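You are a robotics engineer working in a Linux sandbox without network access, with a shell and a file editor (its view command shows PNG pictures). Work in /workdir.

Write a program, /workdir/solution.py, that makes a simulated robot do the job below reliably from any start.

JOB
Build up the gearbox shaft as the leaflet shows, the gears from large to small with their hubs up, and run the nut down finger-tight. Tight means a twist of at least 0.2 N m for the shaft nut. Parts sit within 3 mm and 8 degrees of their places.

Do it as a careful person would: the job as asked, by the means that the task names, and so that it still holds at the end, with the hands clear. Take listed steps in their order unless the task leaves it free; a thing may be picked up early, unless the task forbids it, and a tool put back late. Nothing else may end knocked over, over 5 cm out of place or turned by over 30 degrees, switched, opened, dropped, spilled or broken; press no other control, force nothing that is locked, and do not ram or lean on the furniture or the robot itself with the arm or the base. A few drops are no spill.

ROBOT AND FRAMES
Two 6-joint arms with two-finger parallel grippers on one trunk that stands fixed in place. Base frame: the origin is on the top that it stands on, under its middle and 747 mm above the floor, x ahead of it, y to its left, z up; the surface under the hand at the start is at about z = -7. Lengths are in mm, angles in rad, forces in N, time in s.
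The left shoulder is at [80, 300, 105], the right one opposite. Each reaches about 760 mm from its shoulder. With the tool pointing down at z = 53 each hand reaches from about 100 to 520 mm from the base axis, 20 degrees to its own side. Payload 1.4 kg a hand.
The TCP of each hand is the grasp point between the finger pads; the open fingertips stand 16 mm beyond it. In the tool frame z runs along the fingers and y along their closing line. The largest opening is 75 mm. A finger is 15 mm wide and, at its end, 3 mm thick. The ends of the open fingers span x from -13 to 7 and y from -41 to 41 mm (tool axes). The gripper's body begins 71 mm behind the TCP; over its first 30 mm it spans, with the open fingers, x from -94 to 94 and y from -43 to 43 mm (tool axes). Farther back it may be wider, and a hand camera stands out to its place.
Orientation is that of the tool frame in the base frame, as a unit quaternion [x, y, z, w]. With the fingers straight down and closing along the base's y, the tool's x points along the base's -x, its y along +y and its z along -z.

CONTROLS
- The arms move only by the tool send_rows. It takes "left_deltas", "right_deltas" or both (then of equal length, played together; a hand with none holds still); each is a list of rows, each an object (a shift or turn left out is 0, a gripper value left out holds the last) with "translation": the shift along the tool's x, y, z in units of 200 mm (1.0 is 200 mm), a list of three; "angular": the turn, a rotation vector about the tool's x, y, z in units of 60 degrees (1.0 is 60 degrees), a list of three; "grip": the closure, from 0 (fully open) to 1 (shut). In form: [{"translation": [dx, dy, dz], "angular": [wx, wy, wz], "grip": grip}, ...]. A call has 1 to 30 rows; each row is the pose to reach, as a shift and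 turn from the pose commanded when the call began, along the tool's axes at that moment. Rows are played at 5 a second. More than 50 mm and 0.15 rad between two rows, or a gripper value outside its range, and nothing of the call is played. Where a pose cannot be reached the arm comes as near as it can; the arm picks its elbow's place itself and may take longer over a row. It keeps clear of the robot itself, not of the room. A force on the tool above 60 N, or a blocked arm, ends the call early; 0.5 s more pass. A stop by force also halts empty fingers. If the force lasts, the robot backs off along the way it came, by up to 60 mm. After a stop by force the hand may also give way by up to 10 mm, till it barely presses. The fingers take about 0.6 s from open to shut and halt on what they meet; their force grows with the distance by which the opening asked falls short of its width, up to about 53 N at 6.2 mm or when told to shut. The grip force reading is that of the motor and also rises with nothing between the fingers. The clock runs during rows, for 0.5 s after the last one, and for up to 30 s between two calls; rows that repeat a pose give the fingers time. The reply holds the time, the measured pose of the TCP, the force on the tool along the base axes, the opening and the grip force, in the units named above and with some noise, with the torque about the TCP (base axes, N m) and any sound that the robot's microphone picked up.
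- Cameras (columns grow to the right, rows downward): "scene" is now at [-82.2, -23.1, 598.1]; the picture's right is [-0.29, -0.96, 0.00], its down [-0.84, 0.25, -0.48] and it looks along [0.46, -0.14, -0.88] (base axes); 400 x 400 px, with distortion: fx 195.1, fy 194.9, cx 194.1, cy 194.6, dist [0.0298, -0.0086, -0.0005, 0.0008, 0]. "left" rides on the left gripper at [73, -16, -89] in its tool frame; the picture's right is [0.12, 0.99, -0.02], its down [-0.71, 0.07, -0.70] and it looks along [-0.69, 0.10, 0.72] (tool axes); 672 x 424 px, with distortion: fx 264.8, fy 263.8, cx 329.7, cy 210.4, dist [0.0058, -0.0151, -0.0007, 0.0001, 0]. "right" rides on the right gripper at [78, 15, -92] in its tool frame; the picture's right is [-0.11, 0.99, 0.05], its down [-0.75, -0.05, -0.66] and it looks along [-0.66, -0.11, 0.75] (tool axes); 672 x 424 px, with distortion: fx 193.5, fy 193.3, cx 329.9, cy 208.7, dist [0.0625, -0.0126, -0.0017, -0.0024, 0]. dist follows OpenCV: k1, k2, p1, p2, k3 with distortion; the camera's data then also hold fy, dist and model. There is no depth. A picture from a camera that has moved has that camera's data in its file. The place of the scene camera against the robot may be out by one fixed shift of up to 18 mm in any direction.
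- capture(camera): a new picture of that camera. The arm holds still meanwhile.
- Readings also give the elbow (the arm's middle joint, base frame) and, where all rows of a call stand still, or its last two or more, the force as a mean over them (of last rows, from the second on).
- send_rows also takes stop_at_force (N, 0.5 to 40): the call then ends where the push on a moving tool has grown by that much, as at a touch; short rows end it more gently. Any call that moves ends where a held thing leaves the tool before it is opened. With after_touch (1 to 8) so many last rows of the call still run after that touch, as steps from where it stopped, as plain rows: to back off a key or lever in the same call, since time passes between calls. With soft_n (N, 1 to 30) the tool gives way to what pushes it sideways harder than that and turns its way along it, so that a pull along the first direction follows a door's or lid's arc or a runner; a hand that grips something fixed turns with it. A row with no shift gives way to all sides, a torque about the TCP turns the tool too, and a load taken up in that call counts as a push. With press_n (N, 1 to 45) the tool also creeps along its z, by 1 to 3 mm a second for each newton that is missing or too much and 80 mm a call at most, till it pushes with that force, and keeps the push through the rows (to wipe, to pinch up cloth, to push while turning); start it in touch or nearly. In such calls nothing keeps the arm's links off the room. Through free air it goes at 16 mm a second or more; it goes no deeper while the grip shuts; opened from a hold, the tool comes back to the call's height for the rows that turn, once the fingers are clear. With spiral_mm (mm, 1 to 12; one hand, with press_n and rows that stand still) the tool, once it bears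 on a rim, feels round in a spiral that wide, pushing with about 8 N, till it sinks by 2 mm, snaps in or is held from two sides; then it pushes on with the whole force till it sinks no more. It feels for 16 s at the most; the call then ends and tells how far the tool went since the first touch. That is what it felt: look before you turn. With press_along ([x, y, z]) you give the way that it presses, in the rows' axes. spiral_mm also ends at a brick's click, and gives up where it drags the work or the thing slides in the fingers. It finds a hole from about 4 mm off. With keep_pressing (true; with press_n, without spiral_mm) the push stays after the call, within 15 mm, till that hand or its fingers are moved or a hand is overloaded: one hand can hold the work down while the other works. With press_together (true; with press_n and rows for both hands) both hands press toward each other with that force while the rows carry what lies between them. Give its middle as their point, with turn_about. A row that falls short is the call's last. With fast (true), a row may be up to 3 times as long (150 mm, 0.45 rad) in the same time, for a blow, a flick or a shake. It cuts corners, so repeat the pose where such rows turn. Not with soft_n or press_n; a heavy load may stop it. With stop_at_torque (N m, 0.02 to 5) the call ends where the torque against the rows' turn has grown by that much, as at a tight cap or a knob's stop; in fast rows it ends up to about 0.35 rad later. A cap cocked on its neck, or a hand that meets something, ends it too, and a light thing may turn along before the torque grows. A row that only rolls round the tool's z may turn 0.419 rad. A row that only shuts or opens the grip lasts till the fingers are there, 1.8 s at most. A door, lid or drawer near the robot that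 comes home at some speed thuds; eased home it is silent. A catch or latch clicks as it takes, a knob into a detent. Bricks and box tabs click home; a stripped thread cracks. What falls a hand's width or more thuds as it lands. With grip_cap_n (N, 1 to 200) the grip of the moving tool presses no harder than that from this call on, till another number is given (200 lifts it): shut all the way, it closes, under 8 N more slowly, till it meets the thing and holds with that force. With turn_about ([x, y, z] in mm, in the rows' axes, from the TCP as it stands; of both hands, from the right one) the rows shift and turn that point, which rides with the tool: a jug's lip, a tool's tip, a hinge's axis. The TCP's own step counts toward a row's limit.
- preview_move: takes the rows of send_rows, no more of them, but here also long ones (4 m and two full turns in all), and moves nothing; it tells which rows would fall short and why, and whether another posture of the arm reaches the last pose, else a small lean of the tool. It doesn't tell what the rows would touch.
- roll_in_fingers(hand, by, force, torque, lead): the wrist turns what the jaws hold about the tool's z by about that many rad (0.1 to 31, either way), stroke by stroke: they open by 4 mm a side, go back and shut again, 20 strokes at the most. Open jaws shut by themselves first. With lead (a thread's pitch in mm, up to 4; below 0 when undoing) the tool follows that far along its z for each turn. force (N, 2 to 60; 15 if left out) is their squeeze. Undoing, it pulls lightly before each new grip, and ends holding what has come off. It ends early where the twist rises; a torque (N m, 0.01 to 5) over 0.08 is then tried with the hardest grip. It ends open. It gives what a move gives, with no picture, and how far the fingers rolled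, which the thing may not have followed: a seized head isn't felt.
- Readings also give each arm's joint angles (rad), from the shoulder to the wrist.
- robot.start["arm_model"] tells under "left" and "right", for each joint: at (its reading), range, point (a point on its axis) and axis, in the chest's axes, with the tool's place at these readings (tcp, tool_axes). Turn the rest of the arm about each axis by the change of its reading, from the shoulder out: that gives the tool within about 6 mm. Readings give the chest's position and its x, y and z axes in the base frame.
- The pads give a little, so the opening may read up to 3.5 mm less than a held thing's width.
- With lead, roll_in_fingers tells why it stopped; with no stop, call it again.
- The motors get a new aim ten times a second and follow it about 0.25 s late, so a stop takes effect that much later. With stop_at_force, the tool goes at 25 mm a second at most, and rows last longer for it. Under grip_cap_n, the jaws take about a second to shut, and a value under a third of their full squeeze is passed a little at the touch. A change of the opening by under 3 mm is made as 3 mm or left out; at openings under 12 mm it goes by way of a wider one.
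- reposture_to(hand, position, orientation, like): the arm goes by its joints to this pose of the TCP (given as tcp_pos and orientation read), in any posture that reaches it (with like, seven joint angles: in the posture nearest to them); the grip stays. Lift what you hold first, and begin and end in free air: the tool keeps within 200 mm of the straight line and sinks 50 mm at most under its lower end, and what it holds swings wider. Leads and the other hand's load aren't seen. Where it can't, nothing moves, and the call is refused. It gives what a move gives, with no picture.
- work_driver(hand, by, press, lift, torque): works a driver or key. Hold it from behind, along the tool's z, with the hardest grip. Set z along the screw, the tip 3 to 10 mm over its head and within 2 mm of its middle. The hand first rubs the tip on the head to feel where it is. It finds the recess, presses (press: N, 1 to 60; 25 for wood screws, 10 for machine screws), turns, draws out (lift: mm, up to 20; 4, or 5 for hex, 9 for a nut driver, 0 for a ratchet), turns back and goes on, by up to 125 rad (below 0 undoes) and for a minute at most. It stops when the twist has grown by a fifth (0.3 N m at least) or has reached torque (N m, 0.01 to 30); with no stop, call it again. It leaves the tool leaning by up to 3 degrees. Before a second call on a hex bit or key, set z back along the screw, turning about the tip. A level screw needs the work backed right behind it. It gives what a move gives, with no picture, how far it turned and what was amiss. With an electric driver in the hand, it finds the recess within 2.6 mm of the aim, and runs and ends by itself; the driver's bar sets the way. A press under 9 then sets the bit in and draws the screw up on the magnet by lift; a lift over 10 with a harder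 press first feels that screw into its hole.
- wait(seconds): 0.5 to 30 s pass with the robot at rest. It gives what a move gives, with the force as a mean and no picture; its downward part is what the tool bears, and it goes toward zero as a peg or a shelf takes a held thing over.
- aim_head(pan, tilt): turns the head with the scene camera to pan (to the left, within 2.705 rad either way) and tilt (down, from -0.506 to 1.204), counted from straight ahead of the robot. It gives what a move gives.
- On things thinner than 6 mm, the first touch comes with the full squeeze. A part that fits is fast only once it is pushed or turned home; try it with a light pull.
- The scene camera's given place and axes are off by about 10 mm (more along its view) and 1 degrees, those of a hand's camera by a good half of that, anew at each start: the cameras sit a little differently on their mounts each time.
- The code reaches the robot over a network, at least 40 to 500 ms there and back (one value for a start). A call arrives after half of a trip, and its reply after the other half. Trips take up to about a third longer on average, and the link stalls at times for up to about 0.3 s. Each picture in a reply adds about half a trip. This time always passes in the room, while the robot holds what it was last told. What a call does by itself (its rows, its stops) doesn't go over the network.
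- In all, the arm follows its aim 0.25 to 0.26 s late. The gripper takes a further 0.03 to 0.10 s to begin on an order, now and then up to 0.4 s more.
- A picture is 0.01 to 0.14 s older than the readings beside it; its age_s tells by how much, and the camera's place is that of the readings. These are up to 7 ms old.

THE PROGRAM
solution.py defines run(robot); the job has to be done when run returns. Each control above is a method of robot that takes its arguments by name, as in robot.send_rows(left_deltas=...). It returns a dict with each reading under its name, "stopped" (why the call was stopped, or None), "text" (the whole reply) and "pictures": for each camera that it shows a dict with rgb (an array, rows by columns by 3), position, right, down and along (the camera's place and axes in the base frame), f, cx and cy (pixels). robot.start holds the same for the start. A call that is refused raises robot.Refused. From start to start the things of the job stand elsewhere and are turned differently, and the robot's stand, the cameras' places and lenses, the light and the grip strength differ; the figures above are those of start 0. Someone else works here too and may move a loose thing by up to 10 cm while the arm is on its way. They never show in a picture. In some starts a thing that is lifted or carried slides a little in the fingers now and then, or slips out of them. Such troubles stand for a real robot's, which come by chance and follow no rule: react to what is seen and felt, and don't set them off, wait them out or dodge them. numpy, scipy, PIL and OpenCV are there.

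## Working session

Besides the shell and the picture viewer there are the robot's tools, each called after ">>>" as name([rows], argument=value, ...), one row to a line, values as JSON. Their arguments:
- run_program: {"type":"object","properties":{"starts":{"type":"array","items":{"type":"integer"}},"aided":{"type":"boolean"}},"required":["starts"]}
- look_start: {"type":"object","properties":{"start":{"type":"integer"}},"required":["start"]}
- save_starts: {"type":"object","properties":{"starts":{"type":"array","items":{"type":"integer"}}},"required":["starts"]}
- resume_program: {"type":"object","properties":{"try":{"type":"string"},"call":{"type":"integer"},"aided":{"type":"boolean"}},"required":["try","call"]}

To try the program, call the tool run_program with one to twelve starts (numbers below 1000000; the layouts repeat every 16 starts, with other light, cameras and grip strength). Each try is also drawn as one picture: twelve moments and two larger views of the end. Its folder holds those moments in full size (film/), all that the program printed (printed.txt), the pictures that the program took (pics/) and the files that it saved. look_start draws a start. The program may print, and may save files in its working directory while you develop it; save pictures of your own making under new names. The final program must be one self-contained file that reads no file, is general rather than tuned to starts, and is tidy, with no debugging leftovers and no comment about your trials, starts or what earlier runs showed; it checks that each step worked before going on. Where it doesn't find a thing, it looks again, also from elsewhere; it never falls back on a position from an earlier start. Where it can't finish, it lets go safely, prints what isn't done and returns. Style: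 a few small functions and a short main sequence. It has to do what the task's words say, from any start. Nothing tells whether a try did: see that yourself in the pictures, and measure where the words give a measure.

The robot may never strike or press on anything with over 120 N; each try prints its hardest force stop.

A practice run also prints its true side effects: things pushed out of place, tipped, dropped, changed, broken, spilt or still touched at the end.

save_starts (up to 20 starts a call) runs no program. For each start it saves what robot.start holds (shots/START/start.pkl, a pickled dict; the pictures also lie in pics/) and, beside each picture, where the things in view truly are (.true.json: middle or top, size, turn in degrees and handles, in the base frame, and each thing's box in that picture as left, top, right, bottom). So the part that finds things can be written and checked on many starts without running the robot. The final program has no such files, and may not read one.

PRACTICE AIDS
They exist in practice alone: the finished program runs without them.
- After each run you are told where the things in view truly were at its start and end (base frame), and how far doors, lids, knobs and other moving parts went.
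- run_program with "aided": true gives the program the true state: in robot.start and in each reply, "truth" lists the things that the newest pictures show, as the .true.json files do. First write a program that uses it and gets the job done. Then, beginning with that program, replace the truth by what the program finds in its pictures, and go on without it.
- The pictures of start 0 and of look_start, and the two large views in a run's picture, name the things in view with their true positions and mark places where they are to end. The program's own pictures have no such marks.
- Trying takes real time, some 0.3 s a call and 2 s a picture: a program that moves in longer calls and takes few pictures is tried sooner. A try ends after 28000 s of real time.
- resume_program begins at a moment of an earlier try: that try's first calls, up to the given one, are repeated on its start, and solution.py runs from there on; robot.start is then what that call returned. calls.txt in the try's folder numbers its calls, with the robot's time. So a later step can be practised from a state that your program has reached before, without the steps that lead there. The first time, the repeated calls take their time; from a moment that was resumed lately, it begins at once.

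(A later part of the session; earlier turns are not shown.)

```bash
cd /workdir && wc -l src/*.py && cat src/a_base.py
```

```text
  411 src/a_base.py
  143 src/b_calib.py
  149 src/c_parts.py
  211 src/d_find.py
  201 src/e_grip.py
  204 src/f_build.py
  132 src/z_dev.py
 1451 total
"""Builds up the gearbox shaft in the leaflet's order and runs the nut down."""
import itertools

import cv2
import numpy as np
from scipy import ndimage
from scipy.spatial.transform import Rotation

DEG = np.pi / 180
UP = np.array([0.0, 0.0, 1.0])
RANDOM = np.random.default_rng(0)
JOINTS = [0, 1, 3, 4, 5, 6]                                   # the readings that are real joints
LAG = np.array([0.35, 0.8, 0.8, 0.68, 0.72, 0.72]) * DEG      # friction stops a joint this short
STIFFNESS = np.array([80, 80, 80, 10, 10, 10])                # N m per rad of each joint's servo
ERRORS = {                                                    # what calibrate() finds, and its usual size
    "zero": np.array([1, 1, 1.5, 3, 3, 3]) * DEG, "play": np.full(1, 0.2 * DEG), "drag": np.full(6, 0.15 * DEG),
    "flex": np.array([0.1, 0.4]) * DEG, "foot": np.full(3, 4.0), "lean": np.full(2, 0.7 * DEG),
    "eye": np.full(3, 4.0), "squint": np.full(3, 0.6 * DEG)}
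FINGER = np.array([(0, 1, 11, 5), (-2, 3, 0, 8), (-6, 6, -15, 12), (-4, 10, -35, 12), (-22, 10, -35, 13),
                   *[(x, 11, -57, 14) for x in range(-84, 0, 20)]])       # balls in the tool's frame
BODY = np.array([*[(x, y, -78, 17) for x in (-8, -32, -56, -82) for y in (-28, 0, 28)],
                 *[(-44, 0, z, 32) for z in (-105, -135, -165)], (-82, 0, -98, 18)])
BACK = 455.0                                                  # x beyond which the leaflets stand, leaning back
STAND = [(0, 0, 40, 700), (0, 0, 62, 50),                                  # the robot's own posts: x, y, radius, top
         *[(60, y * side, radius, top) for side in (1, -1) for y, radius, top in ((300, 60, 200), (230, 54, 18), (360, 54, 18))]]


class Trouble(Exception):
    """A step did not work."""


# ---------------------------------------------------------------- geometry

def rot(vector):
    return cv2.Rodrigues(np.asarray(vector, float))[0]


def rotvec(matrix):
    return Rotation.from_matrix(matrix).as_rotvec()


def axes(*columns):
    return Rotation.from_matrix(np.array(columns).T).as_matrix()


def facing(yaw, lean):
    """Tool axes with the fingers down, then leaning by `lean` toward the heading `yaw`."""
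    return rot([0, 0, yaw]) @ rot([0, -lean, 0]) @ np.diag([-1.0, 1.0, -1.0])


def wrap(angle, period=2 * np.pi):
    return (angle + period / 2) % period - period / 2


def norm(v):
    return np.linalg.norm(v, axis=-1)


def to_segment(points, a, b):
    a, b = np.asarray(a, float), np.asarray(b, float)
    t = np.clip((points - a) @ (b - a) / ((b - a) @ (b - a)), 0, 1)
    return norm(points - a - t[:, None] * (b - a))


def newton_step(residuals, x):
    """One Gauss-Newton step toward the least sum of squares."""
    now = residuals(x)
    slopes = np.array([(residuals(x + nudge) - now) / 1e-4 for nudge in np.eye(len(x)) * 1e-4])
    return x - np.linalg.solve(slopes @ slopes.T, slopes @ now)


# ---------------------------------------------------------------- arms

class Room:
    """What the arms have to keep clear of."""

    def __init__(self):
        self.table = -5.0       # height of the top, measured by calibrate()
        self.bays = [(0, 0)]    # x and y of parts: round them the hands may go farther ahead than BACK
        self.side = 440.0       # |y| up to which it is free of walls
        self.posts = dict(enumerate(STAND))
        self.slabs = []         # flat plates: middle, axes, half sizes, top
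        self.busy = None        # the arm that moved last

    def gap(self, points, radii, level=None):
        """Least distance of balls to the room. With a level, all that is no higher may be touched."""
        posts = np.array(list(self.posts.values()))
        aside = [*(norm(points[:, :2] - posts[:, None, :2]) - posts[:, 2:3]),
                 *((np.abs((points[:, :2] - middle) @ turn) - half).max(1) for middle, turn, half, _ in self.slabs)]
        tops = np.r_[posts[:, 3], [slab[3] for slab in self.slabs]]
        above, height = points[:, 2] - tops[:, None], points[:, 2] - self.table
        gaps = np.hypot(np.maximum(aside, 0), np.maximum(above, 0)) + np.minimum(np.maximum(aside, above), 0)
        gaps = [*gaps, height - 24] if level is None else gaps[tops > level + 2]
        back = np.max([x - np.maximum(np.abs(points[:, 1] - y) - 70, 0) for x, y in self.bays], 0, initial=BACK)
        walls = (back + 0.36 * height - points[:, 0]) * 0.94, self.side - np.abs(points[:, 1])
        return (np.min([*gaps, *walls], 0) - radii).min()


class Arm:
    """One arm, driven joint by joint so that friction and sag can be made up for."""

    def __init__(self, robot, side, room):
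        self.robot, self.side, self.room = robot, side, room
        model, chest = robot.start["arm_model"][side], np.round(robot.start["chest position"])
        self.axes = np.array(model["axis"])[JOINTS]
        self.axes /= norm(self.axes)[:, None]
        self.points = np.array(model["point"])[JOINTS] + chest
        self.home, self.limits = np.array(model["at"])[JOINTS], np.array(model["range"])[JOINTS]
        self.tcp, self.tool = model["tcp"] + chest, axes(*model["tool_axes"])
        self.errors = {name: 0 * size for name, size in ERRORS.items()}
        self.mass = 0.0                 # of what the hand holds, in kg
        self.trim = np.zeros(6)         # what the joints were last found to fall short by
        self.sense = np.ones(6)         # the way each joint last moved
        self.read(robot.start)
        picture, (tcp, tool) = robot.start["pictures"][side], self.chain(self.q)[:2]
        self.mount = (tool.T @ (picture["position"] - tcp), tool.T @ axes(picture["right"], picture["down"], picture["along"]))
        self.anchor()

    def chain(self, q):
        """TCP, tool axes, Jacobian and joint places at these angles."""
        turn, shift, directions, places = np.eye(3), np.zeros(3), [], []
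        for axis, point, angle in zip(self.axes, self.points, q - self.home):
            directions.append(turn @ axis)
            places.append(turn @ point + shift)
            turn = turn @ rot(axis * angle)
            shift = places[-1] - turn @ point
        tcp, places, directions = turn @ self.tcp + shift, np.array(places), np.array(directions)
        return tcp, turn @ self.tool, np.hstack([np.cross(directions, tcp - places), directions]).T, places

    def invert(self, tcp, tool, q):
        for _ in range(30):
            at, turned, jacobian, _ = self.chain(q)
            miss = np.r_[tcp - at, rotvec(tool @ turned.T)]
            if norm(miss[:3]) < 0.005 and norm(miss[3:]) < 2e-5:
                return q
            step = np.linalg.lstsq(jacobian, miss, rcond=None)[0]
            q = q + step * min(1, 0.4 / np.abs(step).max())
        return None

    def deviation(self, q, sense):
        """True joint angles less their readings: zero errors, flex and play under the weight."""
        tcp, tool, jacobian, places = self.chain(q)
        weights = ((1, 1.2, (places[1] + places[2]) / 2), (2, 0.9, (places[2] + places[3]) / 2),
                   (3, 0.45, (places[3] + places[4]) / 2), (4, 0.35, places[5]),
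                   (5, 0.7, tcp + tool @ (-35, 0, -95)), (5, self.mass, tcp))
        torque = np.zeros(6)
        for link, mass, at in weights:
            lever = (at - places)[:link + 1].T * 9.81e-3 * mass
            torque[:link + 1] += lever[0] * jacobian[4, :link + 1] - lever[1] * jacobian[3, :link + 1]
        e = self.errors
        return e["zero"] + np.repeat(e["flex"], 3) * torque + e["play"] * np.tanh(torque / 0.08) - e["drag"] * sense

    def pose(self, q=None, sense=None):
        """Where the tool truly is at these readings."""
        q = self.q if q is None else q
        tcp, tool = self.chain(q + self.deviation(q, self.sense if sense is None else sense))[:2]
        lean = rot([*self.errors["lean"], 0])
        return self.points[0] + self.errors["foot"] + lean @ (tcp - self.points[0]), lean @ tool

    def camera(self, tcp, tool):
        return tcp + tool @ (self.mount[0] + self.errors["eye"]), tool @ rot(self.errors["squint"]) @ self.mount[1]

    def heading(self, point):
        return np.arctan2(point[1] - self.points[0, 1], point[0] - self.points[0, 0])

    def slack(self, q):
        """How far the nearest joint is from its end, or the elbow from stretched."""
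        return min((q - self.limits[:, 0]).min(), (self.limits[:, 1] - q).min(), q[2] - 0.4)

    def solve(self, tcp, tool, near=None):
        """The readings at which the tool truly has this pose, or None."""
        if near is None:
            swing = self.heading(tcp)
            roll = wrap(np.arctan2(-tool[0, 1], tool[1, 1]) - swing)
            near = self.home + np.r_[swing * self.axes[0, 2], 0, 0, 0, 0, roll * self.axes[5, 2]]
        lean = rot([*self.errors["lean"], 0])
        q = self.invert(self.points[0] + (tcp - self.points[0] - self.errors["foot"]) @ lean, lean.T @ tool, near)
        if q is None:
            return None
        q = q - self.deviation(q - self.errors["zero"], self.sense)
        return q if self.slack(q) > 0.035 else None

    def balls(self, q, load, width):
        """Balls that cover the hand, its load, the wrist and the forearm."""
        tcp, tool = self.pose(q)
        places = self.chain(q + self.errors["zero"])[3]
        finger = FINGER + (0, width / 2, 0, 0)
        camera = np.r_[self.mount[0] - 11 * self.mount[1][:, 2], 20]
        hand = np.vstack([finger, finger * (1, -1, 1, 1), BODY, np.linspace((0, 0, -114, 9), camera, 5)])
        rim = [tcp + (load * np.cos(a), load * np.sin(a), -20 * (load > 0)) for a in np.arange(12) * np.pi / 6]
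        points = np.vstack([tcp + hand[:, :3] @ tool.T, rim, places[3:], (places[2] + 2 * places[3]) / 3])
        return points, np.r_[hand[:, 3], [4] * 12, 42, 35, 40, 35], places

    def gap(self, q, load=0.0, width=None, level=None):
        """Least distance to the room, to the own upper arm and to where the other arm parks."""
        points, radii, places = self.balls(q, load, width or self.width)
        own = (to_segment(points[:-4], places[1], places[2]) - radii[:-4] - 54).min()
        other = (np.maximum(points[:, 1] * np.sign(self.points[0, 1]) + 230, 200 - points[:, 2]) - radii).min()
        return min(own, other, self.room.gap(points, radii, level))

    def read(self, reply):
        self.reply = reply
        q = np.array(reply[self.side + "_joint angles"])[JOINTS]
        tcp, _, jacobian, _ = self.chain(q)
        shift = jacobian[:3]
        self.q = q + shift.T @ np.linalg.solve(shift @ shift.T + 150 ** 2 * np.eye(3), reply[self.side + "_tcp_pos"] - tcp)
        self.width = reply[self.side + "_width"]

    def sag(self, q):
        return self.chain(q)[2][2] * self.mass * 9.81e-3 / STIFFNESS

    def anchor(self):
        """Commands the pose that the arm has, so that the command is known."""
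        self.command = self.q + self.sag(self.q)
        tcp, tool = self.chain(self.command)[:2]
        try:
            self.read(self.robot.reposture_to(
                hand=self.side, position=tcp.tolist(), orientation=Rotation.from_matrix(tool).as_quat().tolist(),
                like=np.insert(self.command, 2, 0).tolist()))
        except self.robot.Refused:
            self.command = self.q

    def rows(self, commands, width):
        """Joint commands as the robot takes them; `width` is the opening asked of the fingers, if any."""
        origin, frame = self.chain(self.command)[:2]
        grip = {} if width is None else {"grip": float(np.clip(1 - width / 75, 0, 1))}
        return {self.side + "_deltas": [{"translation": (frame.T @ (tcp - origin) / 200).tolist(),
                                         "angular": (rotvec(frame.T @ tool) / (60 * DEG)).tolist(), **grip}
                                        for tcp, tool, _, _ in map(self.chain, commands)]}

    def allows(self, start, goal, width):
        """Asks the robot whether the end of a move is far enough from its own body."""
        self.take_over()
        try:
            reply = self.robot.preview_move(**self.rows([goal + 2 * LAG * np.sign(goal - start)], width))
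        except self.robot.Refused:
            return True
        return "no clear posture" not in reply["text"]

    def play(self, commands, width=None):
        commands = np.clip(commands, self.limits[:, 0] + 0.004, self.limits[:, 1] - 0.004)
        commands = [q for a, b in zip([self.command, *commands], commands) for q in self.between(a, b, 45, 0.135)]
        for first in range(0, len(commands), 30):
            batch = commands[first:first + 30]
            try:
                self.read(self.robot.send_rows(**self.rows(batch, width)))
            except self.robot.Refused as refusal:
                raise Trouble(f"the {self.side} arm did not move: {refusal}") from None
            self.command = batch[-1]
            if self.reply["stopped"] or "out of reach" in self.reply["text"]:
                why = self.reply["stopped"] or "out of reach"
                self.anchor()
                raise Trouble(f"the {self.side} arm stopped: {why}")

    def follow(self, path, rest=3, width=None):
        """Runs through joint readings, each joint commanded ahead by its friction."""
        commands, last = [], self.q
        for q in path:
            moved = np.abs(q - last) > 0.1 * DEG
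            self.sense, last = np.where(moved, np.sign(q - last), self.sense), np.where(moved, q, last)
            commands.append(q + self.sag(q) + self.trim + LAG * self.sense)
        self.play(commands + commands[-1:] * rest, width)

    def settle(self, path, within=3.0):
        """Follows a path through free air and makes up for what is missing at its end."""
        for _ in range(4):
            self.follow(path)
            self.trim = np.clip(self.trim + 0.6 * (path[-1] - self.q), -2 * DEG, 2 * DEG)
            path = path[-1:]
            _SETTLE.append((_, self.chain(self.q)[0] - self.chain(path[0])[0]))
            if norm(self.chain(path[0])[0] - self.chain(self.q)[0]) < within:
                return

    def between(self, a, b, step=30.0, turn=0.1):
        probes = [self.chain(a + (b - a) * t)[:2] for t in np.linspace(0, 1, 5)]
        need = max(max(norm(p[0] - o[0]) / step, norm(rotvec(p[1].T @ o[1])) / turn)
                   for o, p in zip(probes, probes[1:]))
        return list(np.linspace(a, b, int(4 * need) + 2)[1:])

    def line(self, tcp, tool=None, step=10.0, start=None):
        """Joint readings along a straight move of the tool."""
        q = self.q if start is None else start
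        origin, frame = self.pose(q)
        turn = np.zeros(3) if tool is None else rotvec(tool @ frame.T)
        count = int(max(norm(tcp - origin) / step, norm(turn) / 0.08)) + 1
        path = []
        for t in np.arange(1, count + 1) / count:
            q = self.solve(origin + (tcp - origin) * t, rot(turn * t) @ frame, q)
            if q is None:
                raise Trouble(f"the {self.side} arm cannot reach that far")
            path.append(q)
        return path

    def route(self, goal, load=0.0):
        """Corners of a path through free air, or None. It may be tight only near its ends."""
        ends = [(self.chain(q)[0], self.gap(q, load=load) - 2) for q in (self.q, goal)]

        def clear(q):
            tcp = self.chain(q)[0]
            return self.gap(q, load=load) >= min(18, *(gap + 0.1 * norm(tcp - end) for end, gap in ends))

        def free(a, b):
            return self.slack(b) > 0.03 and clear(b) and all(map(clear, self.between(a, b, 15.0, 0.15)))

        def exits(q):
            tucked = np.r_[q[0], -0.1, 1.4, 1.0, np.pi / 2, 0.0]
            ways = [q - [aside, *lift, 0, 0, 0] for aside in (0, -0.2, 0.2) for lift in ((0.2, 0), (0.4, 0.1), (0.1, 0.5), (0.4, -0.3))]
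            return [q] + [way for way in ways + [np.r_[tucked[:3], q[3:]], tucked] if free(q, way)]

        if free(self.q, goal):
            return [self.q, goal]
        for a, b in sorted(itertools.product(exits(self.q), exits(goal)),
                           key=lambda ab: norm(ab[0] - self.q) + norm(ab[1] - ab[0]) + norm(goal - ab[1])):
            if free(a, b):
                return [self.q, a, b, goal]
        return None

    def take_over(self):
        """Only one arm works at a time; the other is parked."""
        if self.room.busy not in (None, self):
            self.room.busy.park()
            self.anchor()
        self.room.busy = self

    def travel(self, goal, load=0.0, width=None):
        """Goes to a posture through free air."""
        self.take_over()
        self.trim = np.zeros(6)
        corners = None if goal is None else self.route(goal, load)
        if corners is None:
            raise Trouble(f"no free way for the {self.side} arm")
        path = [q for a, b in zip(corners, corners[1:]) for q in self.between(a, b)]
        self.follow(path, width=width)

    def fingers(self, width, rows=4):
        self.play([self.command] * rows, width)

    def park(self):
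        self.travel(np.r_[0.0, -0.1, 1.5, 1.1, np.pi / 2, 0.0])

    def look(self):
        return View(self.robot.capture(camera=self.side)["pictures"][self.side], self)


# ---------------------------------------------------------------- pictures

class View:
    """A picture with its camera; a hand camera is placed by its arm's calibration."""

    def __init__(self, picture, arm=None):
        self.rgb, self.arm = np.asarray(picture["rgb"], np.uint8), arm
        self.focal = np.array([picture["f"], picture.get("fy", picture["f"])])
        self.middle = np.array([picture["cx"], picture["cy"]])
        self.dist = np.array(picture.get("dist", np.zeros(5)), float)
        self.eye = np.array(picture["position"], float)
        self.frame = axes(picture["right"], picture["down"], picture["along"])
        if arm:
            tool = self.frame @ arm.mount[1].T
            self.q = arm.invert(self.eye - tool @ arm.mount[0], tool, arm.q)
            self.sense, self.width = arm.sense, arm.width
            self.place()

    def place(self):
        self.tcp, self.tool = self.arm.pose(self.q, self.sense)
        self.eye, self.frame = self.arm.camera(self.tcp, self.tool)

    def project(self, points):
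        local = (points - self.eye) @ self.frame
        depth = np.maximum(local[..., 2], 1e-3)
        x, y = local[..., 0] / depth, local[..., 1] / depth
        r2 = np.minimum(x * x + y * y, 3.2)
        k1, k2, p1, p2, k3 = self.dist
        gain = 1 + r2 * (k1 + r2 * (k2 + r2 * k3))
        cross = 2 * np.clip(p1 * y + p2 * x, -0.02, 0.02)
        return np.stack([x * (gain + cross) + p2 * r2, y * (gain + cross) + p1 * r2], -1) * self.focal + self.middle

    def sample(self, image, points, border=cv2.BORDER_REPLICATE):
        """The image's values where a 2-D array of points appears."""
        pixels = np.clip(self.project(points), -9, 3000).astype(np.float32)
        return cv2.remap(image, pixels, None, cv2.INTER_LINEAR, borderMode=border)

    def unblocked(self, margin):
        """1 where the picture shows something other than the own hand."""
        mask = np.zeros(self.rgb.shape[:2], np.uint8)
        cv2.circle(mask, tuple(int(c) for c in self.middle), int(1.55 * self.focal[0]), 1, -1)
        finger = np.array([(5, 0, 15), (5, 3, 15), (-5, 0, 15), (-5, 3, 15), (13, 0, -68), (13, 20, -68),
                           (-56, 0, -68), (-56, 20, -68)]) + (0, self.width / 2, 0)
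        body = np.array(list(itertools.product((8, -80), (-60, 60), (-68, -110))))
        for solid in (finger, finger * (1, -1, 1), body):
            cv2.fillConvexPoly(mask, cv2.convexHull(self.project(self.tcp + solid @ self.tool.T).astype(np.int32)), 0)
        return cv2.erode(mask, np.ones((2 * margin + 1,) * 2, np.uint8), borderValue=0).astype(np.float32)

    def colours(self, sigma):
        """Brightness and two hues, on a log scale."""
        mix = np.array([[0.4, 1.0, 0.6], [0.4, -1.0, 0.6], [0.2, 0.0, -1.2]], np.float32)
        return np.log(blur(self.rgb.astype(np.float32), sigma) + 25) @ mix

    def grey(self, blur=0.6):
        return np.log(cv2.GaussianBlur(self.rgb.mean(2, dtype=np.float32), (0, 0), blur) + 12)


def table_grid(cell, z):
    """Points over the working area, rows along x and columns along y."""
    x, y = np.meshgrid(np.arange(0, 540, cell), np.arange(-560, 440, cell), indexing="ij")
    return np.stack([x, y, np.full(x.shape, z)], -1).astype(np.float32)


def blur(image, sigma):
    return cv2.GaussianBlur(image, (0, 0), sigma)
```

```bash
cd /workdir && cat src/e_grip.py
```

```text
# ---------------------------------------------------------------- taking and putting down

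HOVER, DEPTH = 45.0, 72.0               # how high parts are lifted, how far the hand can follow them down the shaft
TWIST, STROKE = 14 * DEG, 60 * DEG      # the hand's turn either way to match splines, and its stroke on the nut
PITCH, TIGHT = 1.6, 0.38                # the thread's pitch, the rise of twist (N m) at which the nut is tight


class Grip:
    """A hold on a part's hub with leaning fingers, whose tips reach down to what lies beside it."""

    def __init__(self, arm, part, lean, spare=18):
        self.arm, self.part, self.lean = arm, part, lean
        self.opening = min(2 * part.hub + spare, 2 * part.radius - 2 if part.ledge else 75)
        tool = facing(0, lean)
        self.offset = (tool @ (-1, 0, 10) * (1, 1, 0) - UP * (16 + part.ledge)) @ tool     # of the part's underside
        self.bias = np.zeros(3)         # by which the camera misjudges that offset
        self.yaw, self.shaft_yaw, self.on_flats = 0.0, 0.0, False

    def pose(self, place, yaw):
        tool = facing(yaw, self.lean)
        return place - tool @ self.offset, tool

    def posture(self, place, yaw):
        return self.arm.solve(*self.pose(place, yaw))

    def place(self):
        tcp, tool = self.arm.pose()
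        return tcp + tool @ self.offset

    def path(self, place, step=10.0):
        return self.arm.line(*self.pose(place, self.yaw), step)

    def holds(self):
        return -3.5 < self.arm.width - 2 * self.part.hub < 2.5

    def clearance(self, place, yaw, heights=(0, HOVER), turn=0.0):
        """The open hand's least gap at these heights over a place; negative if they are out of reach."""
        postures = [self.posture(place + UP * height, yaw + twist) for height in heights for twist in {-turn, turn}]
        if any(q is None or self.arm.slack(q) < 0.05 for q in postures):
            return -99.0
        return min(self.arm.gap(q, 0, self.opening, place[2] + self.part.ledge) for q in postures)

    def allowed(self, place, yaw):
        ends = self.posture(place + UP * HOVER, yaw), self.posture(place, yaw)
        return place[0] > 270 or all(self.arm.allows(*move, self.opening) for move in (ends, ends[::-1]))

    def aim(self, place, spin=None, least=1.0):
        """Chooses the yaw for taking the part at a place; gives its merit, or None if none leaves the least gap."""
        heading, turns, best = self.arm.heading(place), np.arange(-110, 111, 10) * DEG, None
        self.on_flats = self.part.hexagon and spin is not None
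        if self.on_flats:
            turns = wrap(spin + 90 * DEG - heading, 60 * DEG) + np.arange(-2, 3) * 60 * DEG
        for turn in sorted(turns, key=abs):
            if best is not None and best > 12 - 4 * abs(turn):
                break
            gap = self.clearance(place, heading + turn)
            merit = min(4 * gap - 6, gap, 12) - 4 * abs(turn)
            if gap > least and (best is None or merit > best) and self.allowed(place, heading + turn):
                best, self.yaw = merit, heading + turn
        return best

    def serves(self, tip):
        """Chooses the yaw for work at the shaft; False if this grip cannot do it."""
        turn = STROKE / 2 + 2 * DEG if self.part.hexagon else TWIST
        for aside in np.array([0, 10, -10, 20, -20, 30, -30]) * DEG:
            self.shaft_yaw = self.arm.heading(tip) + aside
            if (self.clearance(tip, self.shaft_yaw, (16,), turn) > 8
                    and self.posture(tip - UP * DEPTH, self.shaft_yaw) is not None):
                return True
        return False

    def shut(self):
        self.arm.fingers(0)
        self.arm.mass = self.part.mass * self.holds()

    def open(self):
        """Takes the strain off the arm, then lets go."""
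        self.arm.mass = 0.0
        self.arm.play([self.arm.q] * 2)
        self.arm.fingers(self.opening - 2, 5)

    def sighting(self):
        """Where the hand's camera sees the held part, in the tool's frame, and with what contrast."""
        view = self.arm.look()
        frame = view.tool @ facing(0, self.lean).T
        guess = np.r_[view.tcp + view.tool @ (self.offset + self.bias), np.cross(UP, frame[:, 2])[:2], self.yaw + 90 * DEG]
        pose, contrast = fit(self.part, [view], guess, [3, 0.7, 3, 0.01, 0.015, 0], (4, 2, 0.8), np.kron(np.eye(2), frame))
        note("sight", view.k, (pose[:3] - guess[:3]) @ frame, contrast, self.arm.width - 2 * self.part.hub, tr(self.part))
        return (pose[:3] - view.tcp) @ view.tool, contrast

    def correct(self, way):
        """Shifts the offset along a direction till it agrees with the camera; False if the part is not seen upright."""
        (seen, contrast), way = self.sighting(), way @ self.arm.pose()[1]
        across = np.cross(seen - self.arm.mount[0], (0, 1, 0))
        shift = (seen - self.offset) @ across / (way @ across)
        note("correct", shift)
        if contrast < 0.27 - 0.012 * len(self.part.tried) or abs(shift) > 12:
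            return False
        self.offset = (self.offset + way * shift) * (1, 0, 1)
        self.bias = seen - self.offset
        return True


def choose_grip(bench, part, place, for_shaft=True):
    """The best way to take a part at a place, or None. Ways that were tried before count less."""
    known, options = part.place, []
    bench.mark(part, None)
    leans, spares = ((20, 26, 32, 14, 8), (18,)) if for_shaft else ((20, 32, 8, -5, -20, -35), (18, 11))
    for arm, lean, spare in itertools.product(bench.arms, leans, spares):
        grip = Grip(arm, part, lean * DEG, spare)
        if not for_shaft:
            merit = grip.aim(place, least=-3)
        elif grip.serves(bench.tips[arm]):
            merit = 12 if bench.on_shaft(place) else grip.aim(place, part.spin)
        else:
            continue
        if merit is not None:
            reach = norm(bench.axis - arm.points[0, :2]) + 3 * max(norm(place - arm.points[0]), 400)
            merit += spare / 2 - 0.2 * abs(lean - 21) - 0.01 * reach
            options.append((merit - sum(2 * (a is arm) + 2 * (b == grip.lean) for a, b in part.tried), grip))
    bench.mark(part, known)
    return max(options, key=lambda option: option[0])[1] if options else None


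def hover(bench, grip):
    """Goes over the part and measures its place anew."""
    arm, part, place = grip.arm, grip.part, grip.part.place
    part.tried.append((arm, grip.lean))
    arm.travel(grip.posture(place + UP * HOVER, grip.yaw), width=grip.opening)
    bench.mark(part, None)
    view = arm.look()
    fits = [fit(part, [view], np.r_[place, 0, 0, part.spin + turn], [3, 3, 0, 0, 0, 0.2 * part.hexagon], widths)
            for turn in ((0, 0.35, -0.35) if part.hexagon else (0,)) for widths in ((4, 2, 0.8), (1.5, 0.8))]
    pose, contrast = max(fits, key=lambda found: found[1])
    note("hover", view.k, arm.side, grip.lean / DEG, (grip.yaw - arm.heading(place)) / DEG, grip.clearance(place, grip.yaw), (pose[:3] - place)[:2], (pose[5] - part.spin) / DEG, contrast, tr(part))
    if contrast < max(0.3 - 0.03 * len(part.tried), 0.18):
        raise Trouble(f"the {part.name} is no longer where it was")
    planned = grip.clearance(place, grip.yaw)
    grip.yaw += wrap(pose[5] - part.spin, 60 * DEG) * grip.on_flats
    part.last, part.spin = pose[:3], pose[5]
    if grip.clearance(part.last, grip.yaw) < min(planned - 2, 0):
        bench.mark(part, part.last)
        raise Trouble(f"the {part.name} lies otherwise than was thought")


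def take(bench, grip):
    """Picks the part up; True if it sits upright in the fingers."""
    hover(bench, grip)
    arm, part, place, bench.grip = grip.arm, grip.part, grip.part.last, grip
    arm.settle(grip.path(place + UP * 18, 5), 2.0)
    if place[2] > bench.room.table + 13:        # on the peg there is nothing for the fingertips to rest on
        arm.settle(grip.path(place - UP * 5, 3), 2.0)
    else:
        arm.follow(grip.path(place - UP * 3, 3))
    down = grip.place() - place
    grip.shut()
    note("shut", down, grip.place() - place, arm.width - 2 * part.hub, tr(part))
    if not grip.holds():
        raise Trouble(f"the fingers missed the {part.name}")
    tcp, tool = arm.pose()
    grip.offset = (place - tcp) @ tool * (1, 0, 1)
    upright = grip.correct(rot(UP * grip.yaw)[:, 0])
    arm.follow(grip.path(place + UP * HOVER))
    if not grip.holds():
        raise Trouble(f"the {part.name} slipped out")
    return upright


def open_spots(bench, grip, origin):
    """Free places on the table, near ones first, each with the yaw at which this grip can lay its part there."""
    there = Grip(grip.arm, grip.part, grip.lean)
    spots = [np.array([x, y, bench.room.table]) for x in range(180, 420, 30) for y in range(-340, 210, 30)]
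    for spot in sorted(spots, key=lambda spot: norm(spot - origin) + RANDOM.uniform(0, 40)):
        if bench.room.gap(spot[None], grip.part.radius, spot[2]) > 25 and (there.aim(spot) or 0) > 9:
            yield spot, there.yaw


def put_down(bench, grip, place, yaw):
    grip.arm.travel(grip.posture(place + UP * HOVER, yaw), grip.part.radius)
    grip.yaw, grip.part.spin, grip.part.last = yaw, yaw + 90 * DEG, place
    grip.arm.settle(grip.path(place + UP * 16, 5))
    grip.arm.follow(grip.path(place - UP * 5, 2))
    grip.open()
    bench.mark(grip.part, np.r_[grip.place()[:2], place[2]])
    grip.arm.follow(grip.path(place + UP * HOVER))
    bench.grip = None


def move_to_open_ground(bench, part):
    """Lays a part where an arm can take it for the shaft."""
    grip = choose_grip(bench, part, part.place, for_shaft=False)
    if grip is None:
        bench.mark(part, None)
        raise Trouble(f"no hand can get at the {part.name}")
    for spot, yaw in open_spots(bench, grip, part.place):
        if choose_grip(bench, part, spot):
            note("relay", part.name, part.place, spot)
            take(bench, grip)
            return put_down(bench, grip, spot, yaw)
    part.tried.append((grip.arm, grip.lean))
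    raise Trouble(f"there is no free place for the {part.name}")
```

```bash
cd /workdir && cat src/f_build.py && cat dev/final.py && cat dev/mk.sh && cat src/z_dev.py
```

```text
# ---------------------------------------------------------------- work at the shaft

def rosette(path, radius):
    """Adds wrist sweeps through the middle, in ever new directions, that feel for a bore."""
    count = np.arange(len(path))
    sweep = radius / 195 * np.sin(count * np.pi / 3) * np.exp(1j * (0.21 * count + RANDOM.uniform(0, np.pi)))
    return [*(path + np.outer(sweep.real, np.eye(6)[3]) + np.outer(sweep.imag, np.eye(6)[4])), path[-1]]


def feel_down(grip, tip, depth, radius):
    """Lowers the part toward a depth below the tip while feeling about; gives the depth reached."""
    path = grip.path(tip - UP * depth, 0.5)
    grip.arm.follow(rosette(path + path[-1:] * (22 - len(path)), radius))
    note("feel", depth, radius, grip.place() - tip, tr(grip.part))
    return tip[2] - grip.place()[2]


def go_over_tip(grip, tip):
    arm, grip.yaw = grip.arm, grip.shaft_yaw + STROKE / 2 * grip.part.hexagon
    tcp = grip.pose(tip + UP * 32, grip.yaw)[0]
    postures = [arm.solve(tcp, facing(grip.yaw, grip.lean + more * DEG)) for more in (0, 4, 8, 12)]
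    arm.travel(next((q for q in postures if q is not None), None), grip.part.radius)
    arm.settle(grip.path(tip + UP * 16, 3))


def fetch(bench, grip, tip):
    """Takes the part from where it lies and sets it over the shaft's thread."""
    if not take(bench, grip):
        raise Trouble(f"the {grip.part.name} sits askew in the fingers")
    go_over_tip(grip, tip)
    if not grip.correct(UP):
        raise Trouble(f"the {grip.part.name} has shifted in the fingers")
    depth, enough = (7, 2) if grip.part.hexagon else (14, 7)
    for shift in ((0, 0), (3, 0), (-3, 0), (0, 3), (0, -3), (6, 0), (-6, 0)):
        aim = tip + rot(UP * grip.yaw)[:, :2] @ shift
        grip.arm.settle(grip.path(aim + UP * 7, 2), 1.5)
        note("ready", grip.place() - tip, tr(grip.part))
        if not grip.holds():
            break
        if any(feel_down(grip, aim, depth + more, 2.5 + more) > enough for more in (0, 1.5)):
            return
    raise Trouble(f"the {grip.part.name} does not go over the shaft")


def grasp_on_shaft(grip, place):
    for lift in (1.5, -1.0, 4.0):
        grip.arm.settle(grip.path(place + UP * lift), 1.5)
        grip.shut()
        if grip.holds():
            return
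        note("missed", grip.arm.width, grip.place() - place)
        grip.open()
    raise Trouble(f"the fingers do not find the {grip.part.name} on the shaft")


def lower(grip, tip, seat):
    """Twists the part onto the ribs and follows it down. If it stays on them, letting go will centre it."""
    shoulder = THREAD * Part.scale
    for turn in (0, 1, -1, 1, -1):
        grip.yaw = grip.shaft_yaw + turn * TWIST
        if feel_down(grip, tip, shoulder + 13, 4.0) > shoulder + 7:
            return grip.arm.follow(grip.path(np.r_[tip[:2], max(tip[2] - DEPTH, seat[2] + 2)], 4))


def run_down(grip, tip, seat):
    """Turns the nut, a sixth of a turn to each grip, till the twist has risen enough."""
    arm, twists, height = grip.arm, [0.1] * 6, grip.place()[2]
    for stroke in range(80):
        level = grip.place()[2] - (4 if stroke == 0 else 0.3)
        for _ in range(6):
            grip.yaw -= STROKE / 6
            arm.follow(grip.path(np.r_[tip[:2], level]), rest=2)
            twists.append(arm.reply[arm.side + "_ft_torque"][2])
            if twists[-1] > np.median(twists) + TIGHT:
                note("tight", stroke, np.array(twists[-6:]), np.median(twists), max(twists[:-4]), tr(grip.part))
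                return
        note("stroke", stroke, np.array(twists[-6:]), grip.place() - tip, arm.width, tr(grip.part))
        grip.open()
        grip.yaw += STROKE
        height = max(height - PITCH / 6, seat[2] + 2)
        grasp_on_shaft(grip, np.r_[tip[:2], height])
    raise Trouble("the nut does not get tight")


def let_go(bench):
    """Frees the hand: a held part stays on the shaft or goes back where it lay."""
    grip = bench.grip
    if grip is None:
        return
    part, tip, place = grip.part, bench.tips[grip.arm], grip.place()
    threaded = bench.on_shaft(place) and place[2] < tip[2] - (2 if part.hexagon else 7)
    if grip.holds() and not threaded and place[2] > part.last[2] + 4:
        for spot, yaw in open_spots(bench, grip, part.last):
            return put_down(bench, grip, spot, yaw)
    if grip.arm.width > 5 or bench.on_shaft(place):     # shut fingers may stand in a bore
        grip.open()
    bench.grip, part.last = None, place
    clear = tip[2] + 16 if bench.on_shaft(place) else bench.room.table + HOVER
    if place[2] < clear:
        grip.arm.follow(grip.path(np.r_[place[:2], clear], 8))
    if threaded:
        bench.mark(part, place_on_shaft(bench, grip.arm, part, place[2]))


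def place_on_shaft(bench, arm, part, level):
    """Looks at the stack: the part is in its seat, or hangs at this level, or neither (None)."""
    tip, views = bench.tips[arm], []
    for turn in (-0.35, 0.35):
        yaw = arm.heading(tip) + turn
        postures = [arm.solve(tip + rot(UP * yaw) @ (-55, 0, 30), facing(yaw, lean * DEG)) for lean in (15, 20, 25, 30, 35)]
        arm.travel(next((q for q in postures if q is not None), None), width=60)
        views.append(arm.look())
    fits = [fit(part, views, np.r_[bench.axis, height, 0, 0, 0], [0.7, 0.7, 1.2, 0, 0, 0.5 * part.hexagon], (1.5, 0.8))
            for height in (bench.seat(part)[2], level)]
    pose, contrast = max(fits, key=lambda found: found[1])
    note("seat", [v.k for v in views], [(round(f[0][2] - bench.seat(part)[2], 1), round(float(f[1]), 2)) for f in fits], tr(part))
    return pose[:3] if contrast > 0.19 else None


def mount(bench, part):
    """True if the part is in its seat; else makes one try at getting it there."""
    if bench.seated(part):
        return True
    grip = choose_grip(bench, part, part.place)
    if not bench.on_shaft(part.place) and (grip is None or len(part.tried) % 5 == 4):
        return move_to_open_ground(bench, part)
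    if grip is None:
        raise Trouble("no hand can work at the shaft")
    tip, seat = bench.tips[grip.arm], bench.seat(part)
    if bench.on_shaft(part.place):
        go_over_tip(grip, tip)
        bench.grip = grip
        grip.arm.fingers(grip.opening)
        grasp_on_shaft(grip, part.place)
    else:
        fetch(bench, grip, tip)
    if part.hexagon:
        run_down(grip, tip, seat)
    elif seat[2] < tip[2] - 25:
        lower(grip, tip, seat)
    return let_go(bench)


def clear_away(bench, part):
    """True if the stack below a part will leave room to take it; else it is moved away."""
    if norm(part.place[:2] - bench.axis) > 130:
        return True
    below = bench.parts[:bench.parts.index(part)]
    stack = {other: (*bench.axis, other.radius + 3, bench.seat(other)[2] + other.height) for other in below}
    free, bench.room.posts = bench.room.posts, {**bench.room.posts, **stack}
    grip = choose_grip(bench, part, part.place)
    bench.room.posts = free
    if grip and all(norm(part.place[:2] - bench.axis) > other.radius + part.radius + 8 for other in below):
        return True
    return not choose_grip(bench, part, part.place, for_shaft=False) or move_to_open_ground(bench, part)


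def find(bench, part):
    """Looks for a part on the table; one that was lost over the shaft may also have fallen onto it."""
    bench.search(part)
    if part.place is None and part.tried and norm(part.last[:2] - bench.axis) < 40:
        arm = part.tried[-1][0]
        bench.mark(part, place_on_shaft(bench, arm, part, bench.tips[arm][2] - (5 if part.hexagon else 20)))
    if part.place is None:
        raise Trouble(f"the {part.name} is not in sight")


def persist(step, bench, part):
    """Repeats a step till it is done; after trouble it frees the hand and looks for the part anew."""
    for _ in range(24):
        if part.place is None and bench.grip is None:
            find(bench, part)
        try:
            if bench.grip is not None:
                let_go(bench)
            elif step(bench, part):
                return
        except Trouble as trouble:
            note("TROUBLE", trouble, tr(part))
    raise Trouble(f"the {part.name} could not be mounted")


def withdraw(bench):
    """Lets go of anything still held and takes the hands clear."""
    for _ in range(4):
        try:
            let_go(bench)
            return bench.room.busy.park()
        except Trouble as trouble:
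            print(f"While withdrawing: {trouble}.")


def run(robot):
    bench = Bench(robot)
    try:
        bench.explore()
        for part in bench.parts:
            persist(clear_away, bench, part)
        for part in bench.parts:
            persist(mount, bench, part)
            bench.done.append(part)
    except Trouble as trouble:
        print(f"Stopped: {trouble}. Not done:", ", ".join(part.name for part in bench.parts if part not in bench.done))
    withdraw(bench)
import glob,re,subprocess
s='\n\n\n'.join(open(f).read().strip('\n') for f in sorted(glob.glob('/workdir/src/[a-y]_*.py')))+'\n'
s=''.join(l for l in s.splitlines(True) if not re.match(r'\s*(note\(|_SETTLE|down = grip)',l))
s=s.replace('pose, c = fit(part, best, guess, [1.5, 1.5, 4, 0, 0, 0.5 * part.hexagon])','pose = fit(part, best, guess, [1.5, 1.5, 4, 0, 0, 0.5 * part.hexagon])[0]')
assert not re.search(r'\bnote\(|\btr\(|\.k\b',s)
compile(s,'s','exec')
open('/workdir/solution.py','w').write(s); print(s.count('\n'),'lines; longest',max(map(len,s.split('\n'))))
#!/bin/bash
cd /workdir
{ for f in src/[a-y]_*.py "$@" src/z_dev.py; do cat $f; echo; echo; done; } > solution.py
python3 -m py_compile solution.py && wc -l solution.py


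import pickle, time, traceback
_LOG, _SETTLE = [], []
_NOTES = open("notes.txt", "w")
_N = [0]
np.set_printoptions(precision=2, suppress=True, linewidth=220, legacy="1.25")


def _flat(a):
    for x in a:
        if isinstance(x, tuple):
            yield "("
            yield from _flat(x)
            yield ")"
        else:
            yield x


def note(*a):
    a = list(_flat(a))
    print(f"[{_N[0]}]", *[round(float(x), 2) if isinstance(x, (float, np.floating)) else x for x in a], file=_NOTES, flush=True)


_TRUTH = {}
_NAMES = dict(zip([p.name for p in kit()], ['large ball bearing', 'large gear', 'medium splined gear', 'brass selector sleeve', 'medium plain gear', 'small gear', 'black spacer', 'small ball bearing', 'shaft washer', 'shaft nut']))


def tr(part):
    t = _TRUTH.get(_NAMES[part.name])
    return f"T{[round(c) for c in t['centre']]} y{t['yaw']:.0f} t{t['tilt']}" if t else ""


class Spy:
    def __init__(self, robot):
        self.robot, self.start, self.Refused = robot, robot.start, robot.Refused
        if "left" not in self.start["pictures"] or "right" not in self.start["pictures"]:
            self.start = dict(self.start, pictures={c: robot.capture(camera=c)["pictures"][c] for c in ("left", "right", "scene")})
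            import os
            note("resumed", os.path.exists("/workdir/runs"), os.getcwd())
        _TRUTH.update({t["name"]: t for t in robot.start.get("truth", [])})

    def __getattr__(self, name):
        def call(**k):
            r = getattr(self.robot, name)(**k)
            _N[0] += 1
            _TRUTH.update({t["name"]: t for t in r.get("truth", [])})
            if r.get("stopped") or "sound" in r["text"] or "out of reach" in r["text"]:
                note("REPLY", name, [l for l in r["text"].split("\n") if not l.startswith(("left_", "right_", "chest", "head"))])
            _LOG.append((name, {a: b for a, b in k.items() if "deltas" not in a}, {a: b for a, b in r.items() if a != "pictures"}))
            return r
        return call


_VIEWS = []
_look = Arm.look


def _spy_look(self):
    v = _look(self)
    v.n = _N[0]
    v.k = len(_VIEWS)
    _VIEWS.append(v)
    return v


Arm.look = _spy_look


def plain(o, skip=("robot", "room", "arm", "reply", "arms")):
    return {k: v for k, v in vars(o).items() if k not in skip and not k.startswith("_")}


def _room(room):
    return dict(plain(room), busy=None, posts={getattr(k, "name", k): v for k, v in room.posts.items()})


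def _state(b):
    return pickle.loads(pickle.dumps({"room": _room(b.room), "scale": Part.scale, "errors": [a.errors for a in b.arms], "plates": b.plates, "axis": getattr(b, "axis", None),
            "tips": [b.tips.get(a) for a in b.arms], "done": len(b.done), "places": [(p.place, p.spin) for p in b.parts],
            "busy": b.room.busy and b.room.busy.side}))


_B, _STATES = [], {}
_explore, _persist = Bench.explore, persist


def _spy_explore(b):
    _B.append(b)
    if "RESUME" not in globals():
        return _explore(b)
    import glob
    s = pickle.load(open(glob.glob(f"/workdir/runs/{RESUME[0]}")[0] + "/log.pkl", "rb"))["states"][RESUME[1]]
    vars(b.room).update(s["room"])
    by = {p.name: p for p in b.parts}
    b.room.posts = {by.get(k, k): v for k, v in b.room.posts.items()}
    Part.scale, b.plates, b.axis, b.tips, b.done = s["scale"], s["plates"], s["axis"], dict(zip(b.arms, s["tips"])), b.parts[:s["done"]]
    for a, e in zip(b.arms, s["errors"]):
        a.errors = e
        if a.side == s["busy"]:
            b.room.busy = a
    for p, (place, spin) in zip(b.parts, s["places"]):
        p.place, p.spin = place, spin


def persist(step, b, part):
    if part in b.done or (step is clear_away and b.done):
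        return
    if step is mount or not _STATES:
        _STATES[_N[0]] = _state(b)
        note("=====", part.name)
    return _persist(step, b, part)


Bench.explore = _spy_explore
_run = run


def run(robot):
    t = time.process_time()
    try:
        _run(Spy(robot))
    except Exception:
        note(traceback.format_exc()[-900:])
        print("CRASH", traceback.format_exc()[-150:])
    finally:
        note("cpu", time.process_time() - t, "views", len(_VIEWS))
        arms = {v.arm.side: v.arm for v in _VIEWS}
        pickle.dump({"log": _LOG, "settle": _SETTLE, "views": [dict(plain(v), side=v.arm.side, rgb=cv2.imencode(".png", v.rgb)[1]) for v in _VIEWS],
                     "arms": {s: plain(a) for s, a in arms.items()},
                     "bench": _state(_B[0]) if _B else None, "states": _STATES,
                     "room": _room(_VIEWS[0].arm.room) if _VIEWS else None}, open("log.pkl", "wb"))
```

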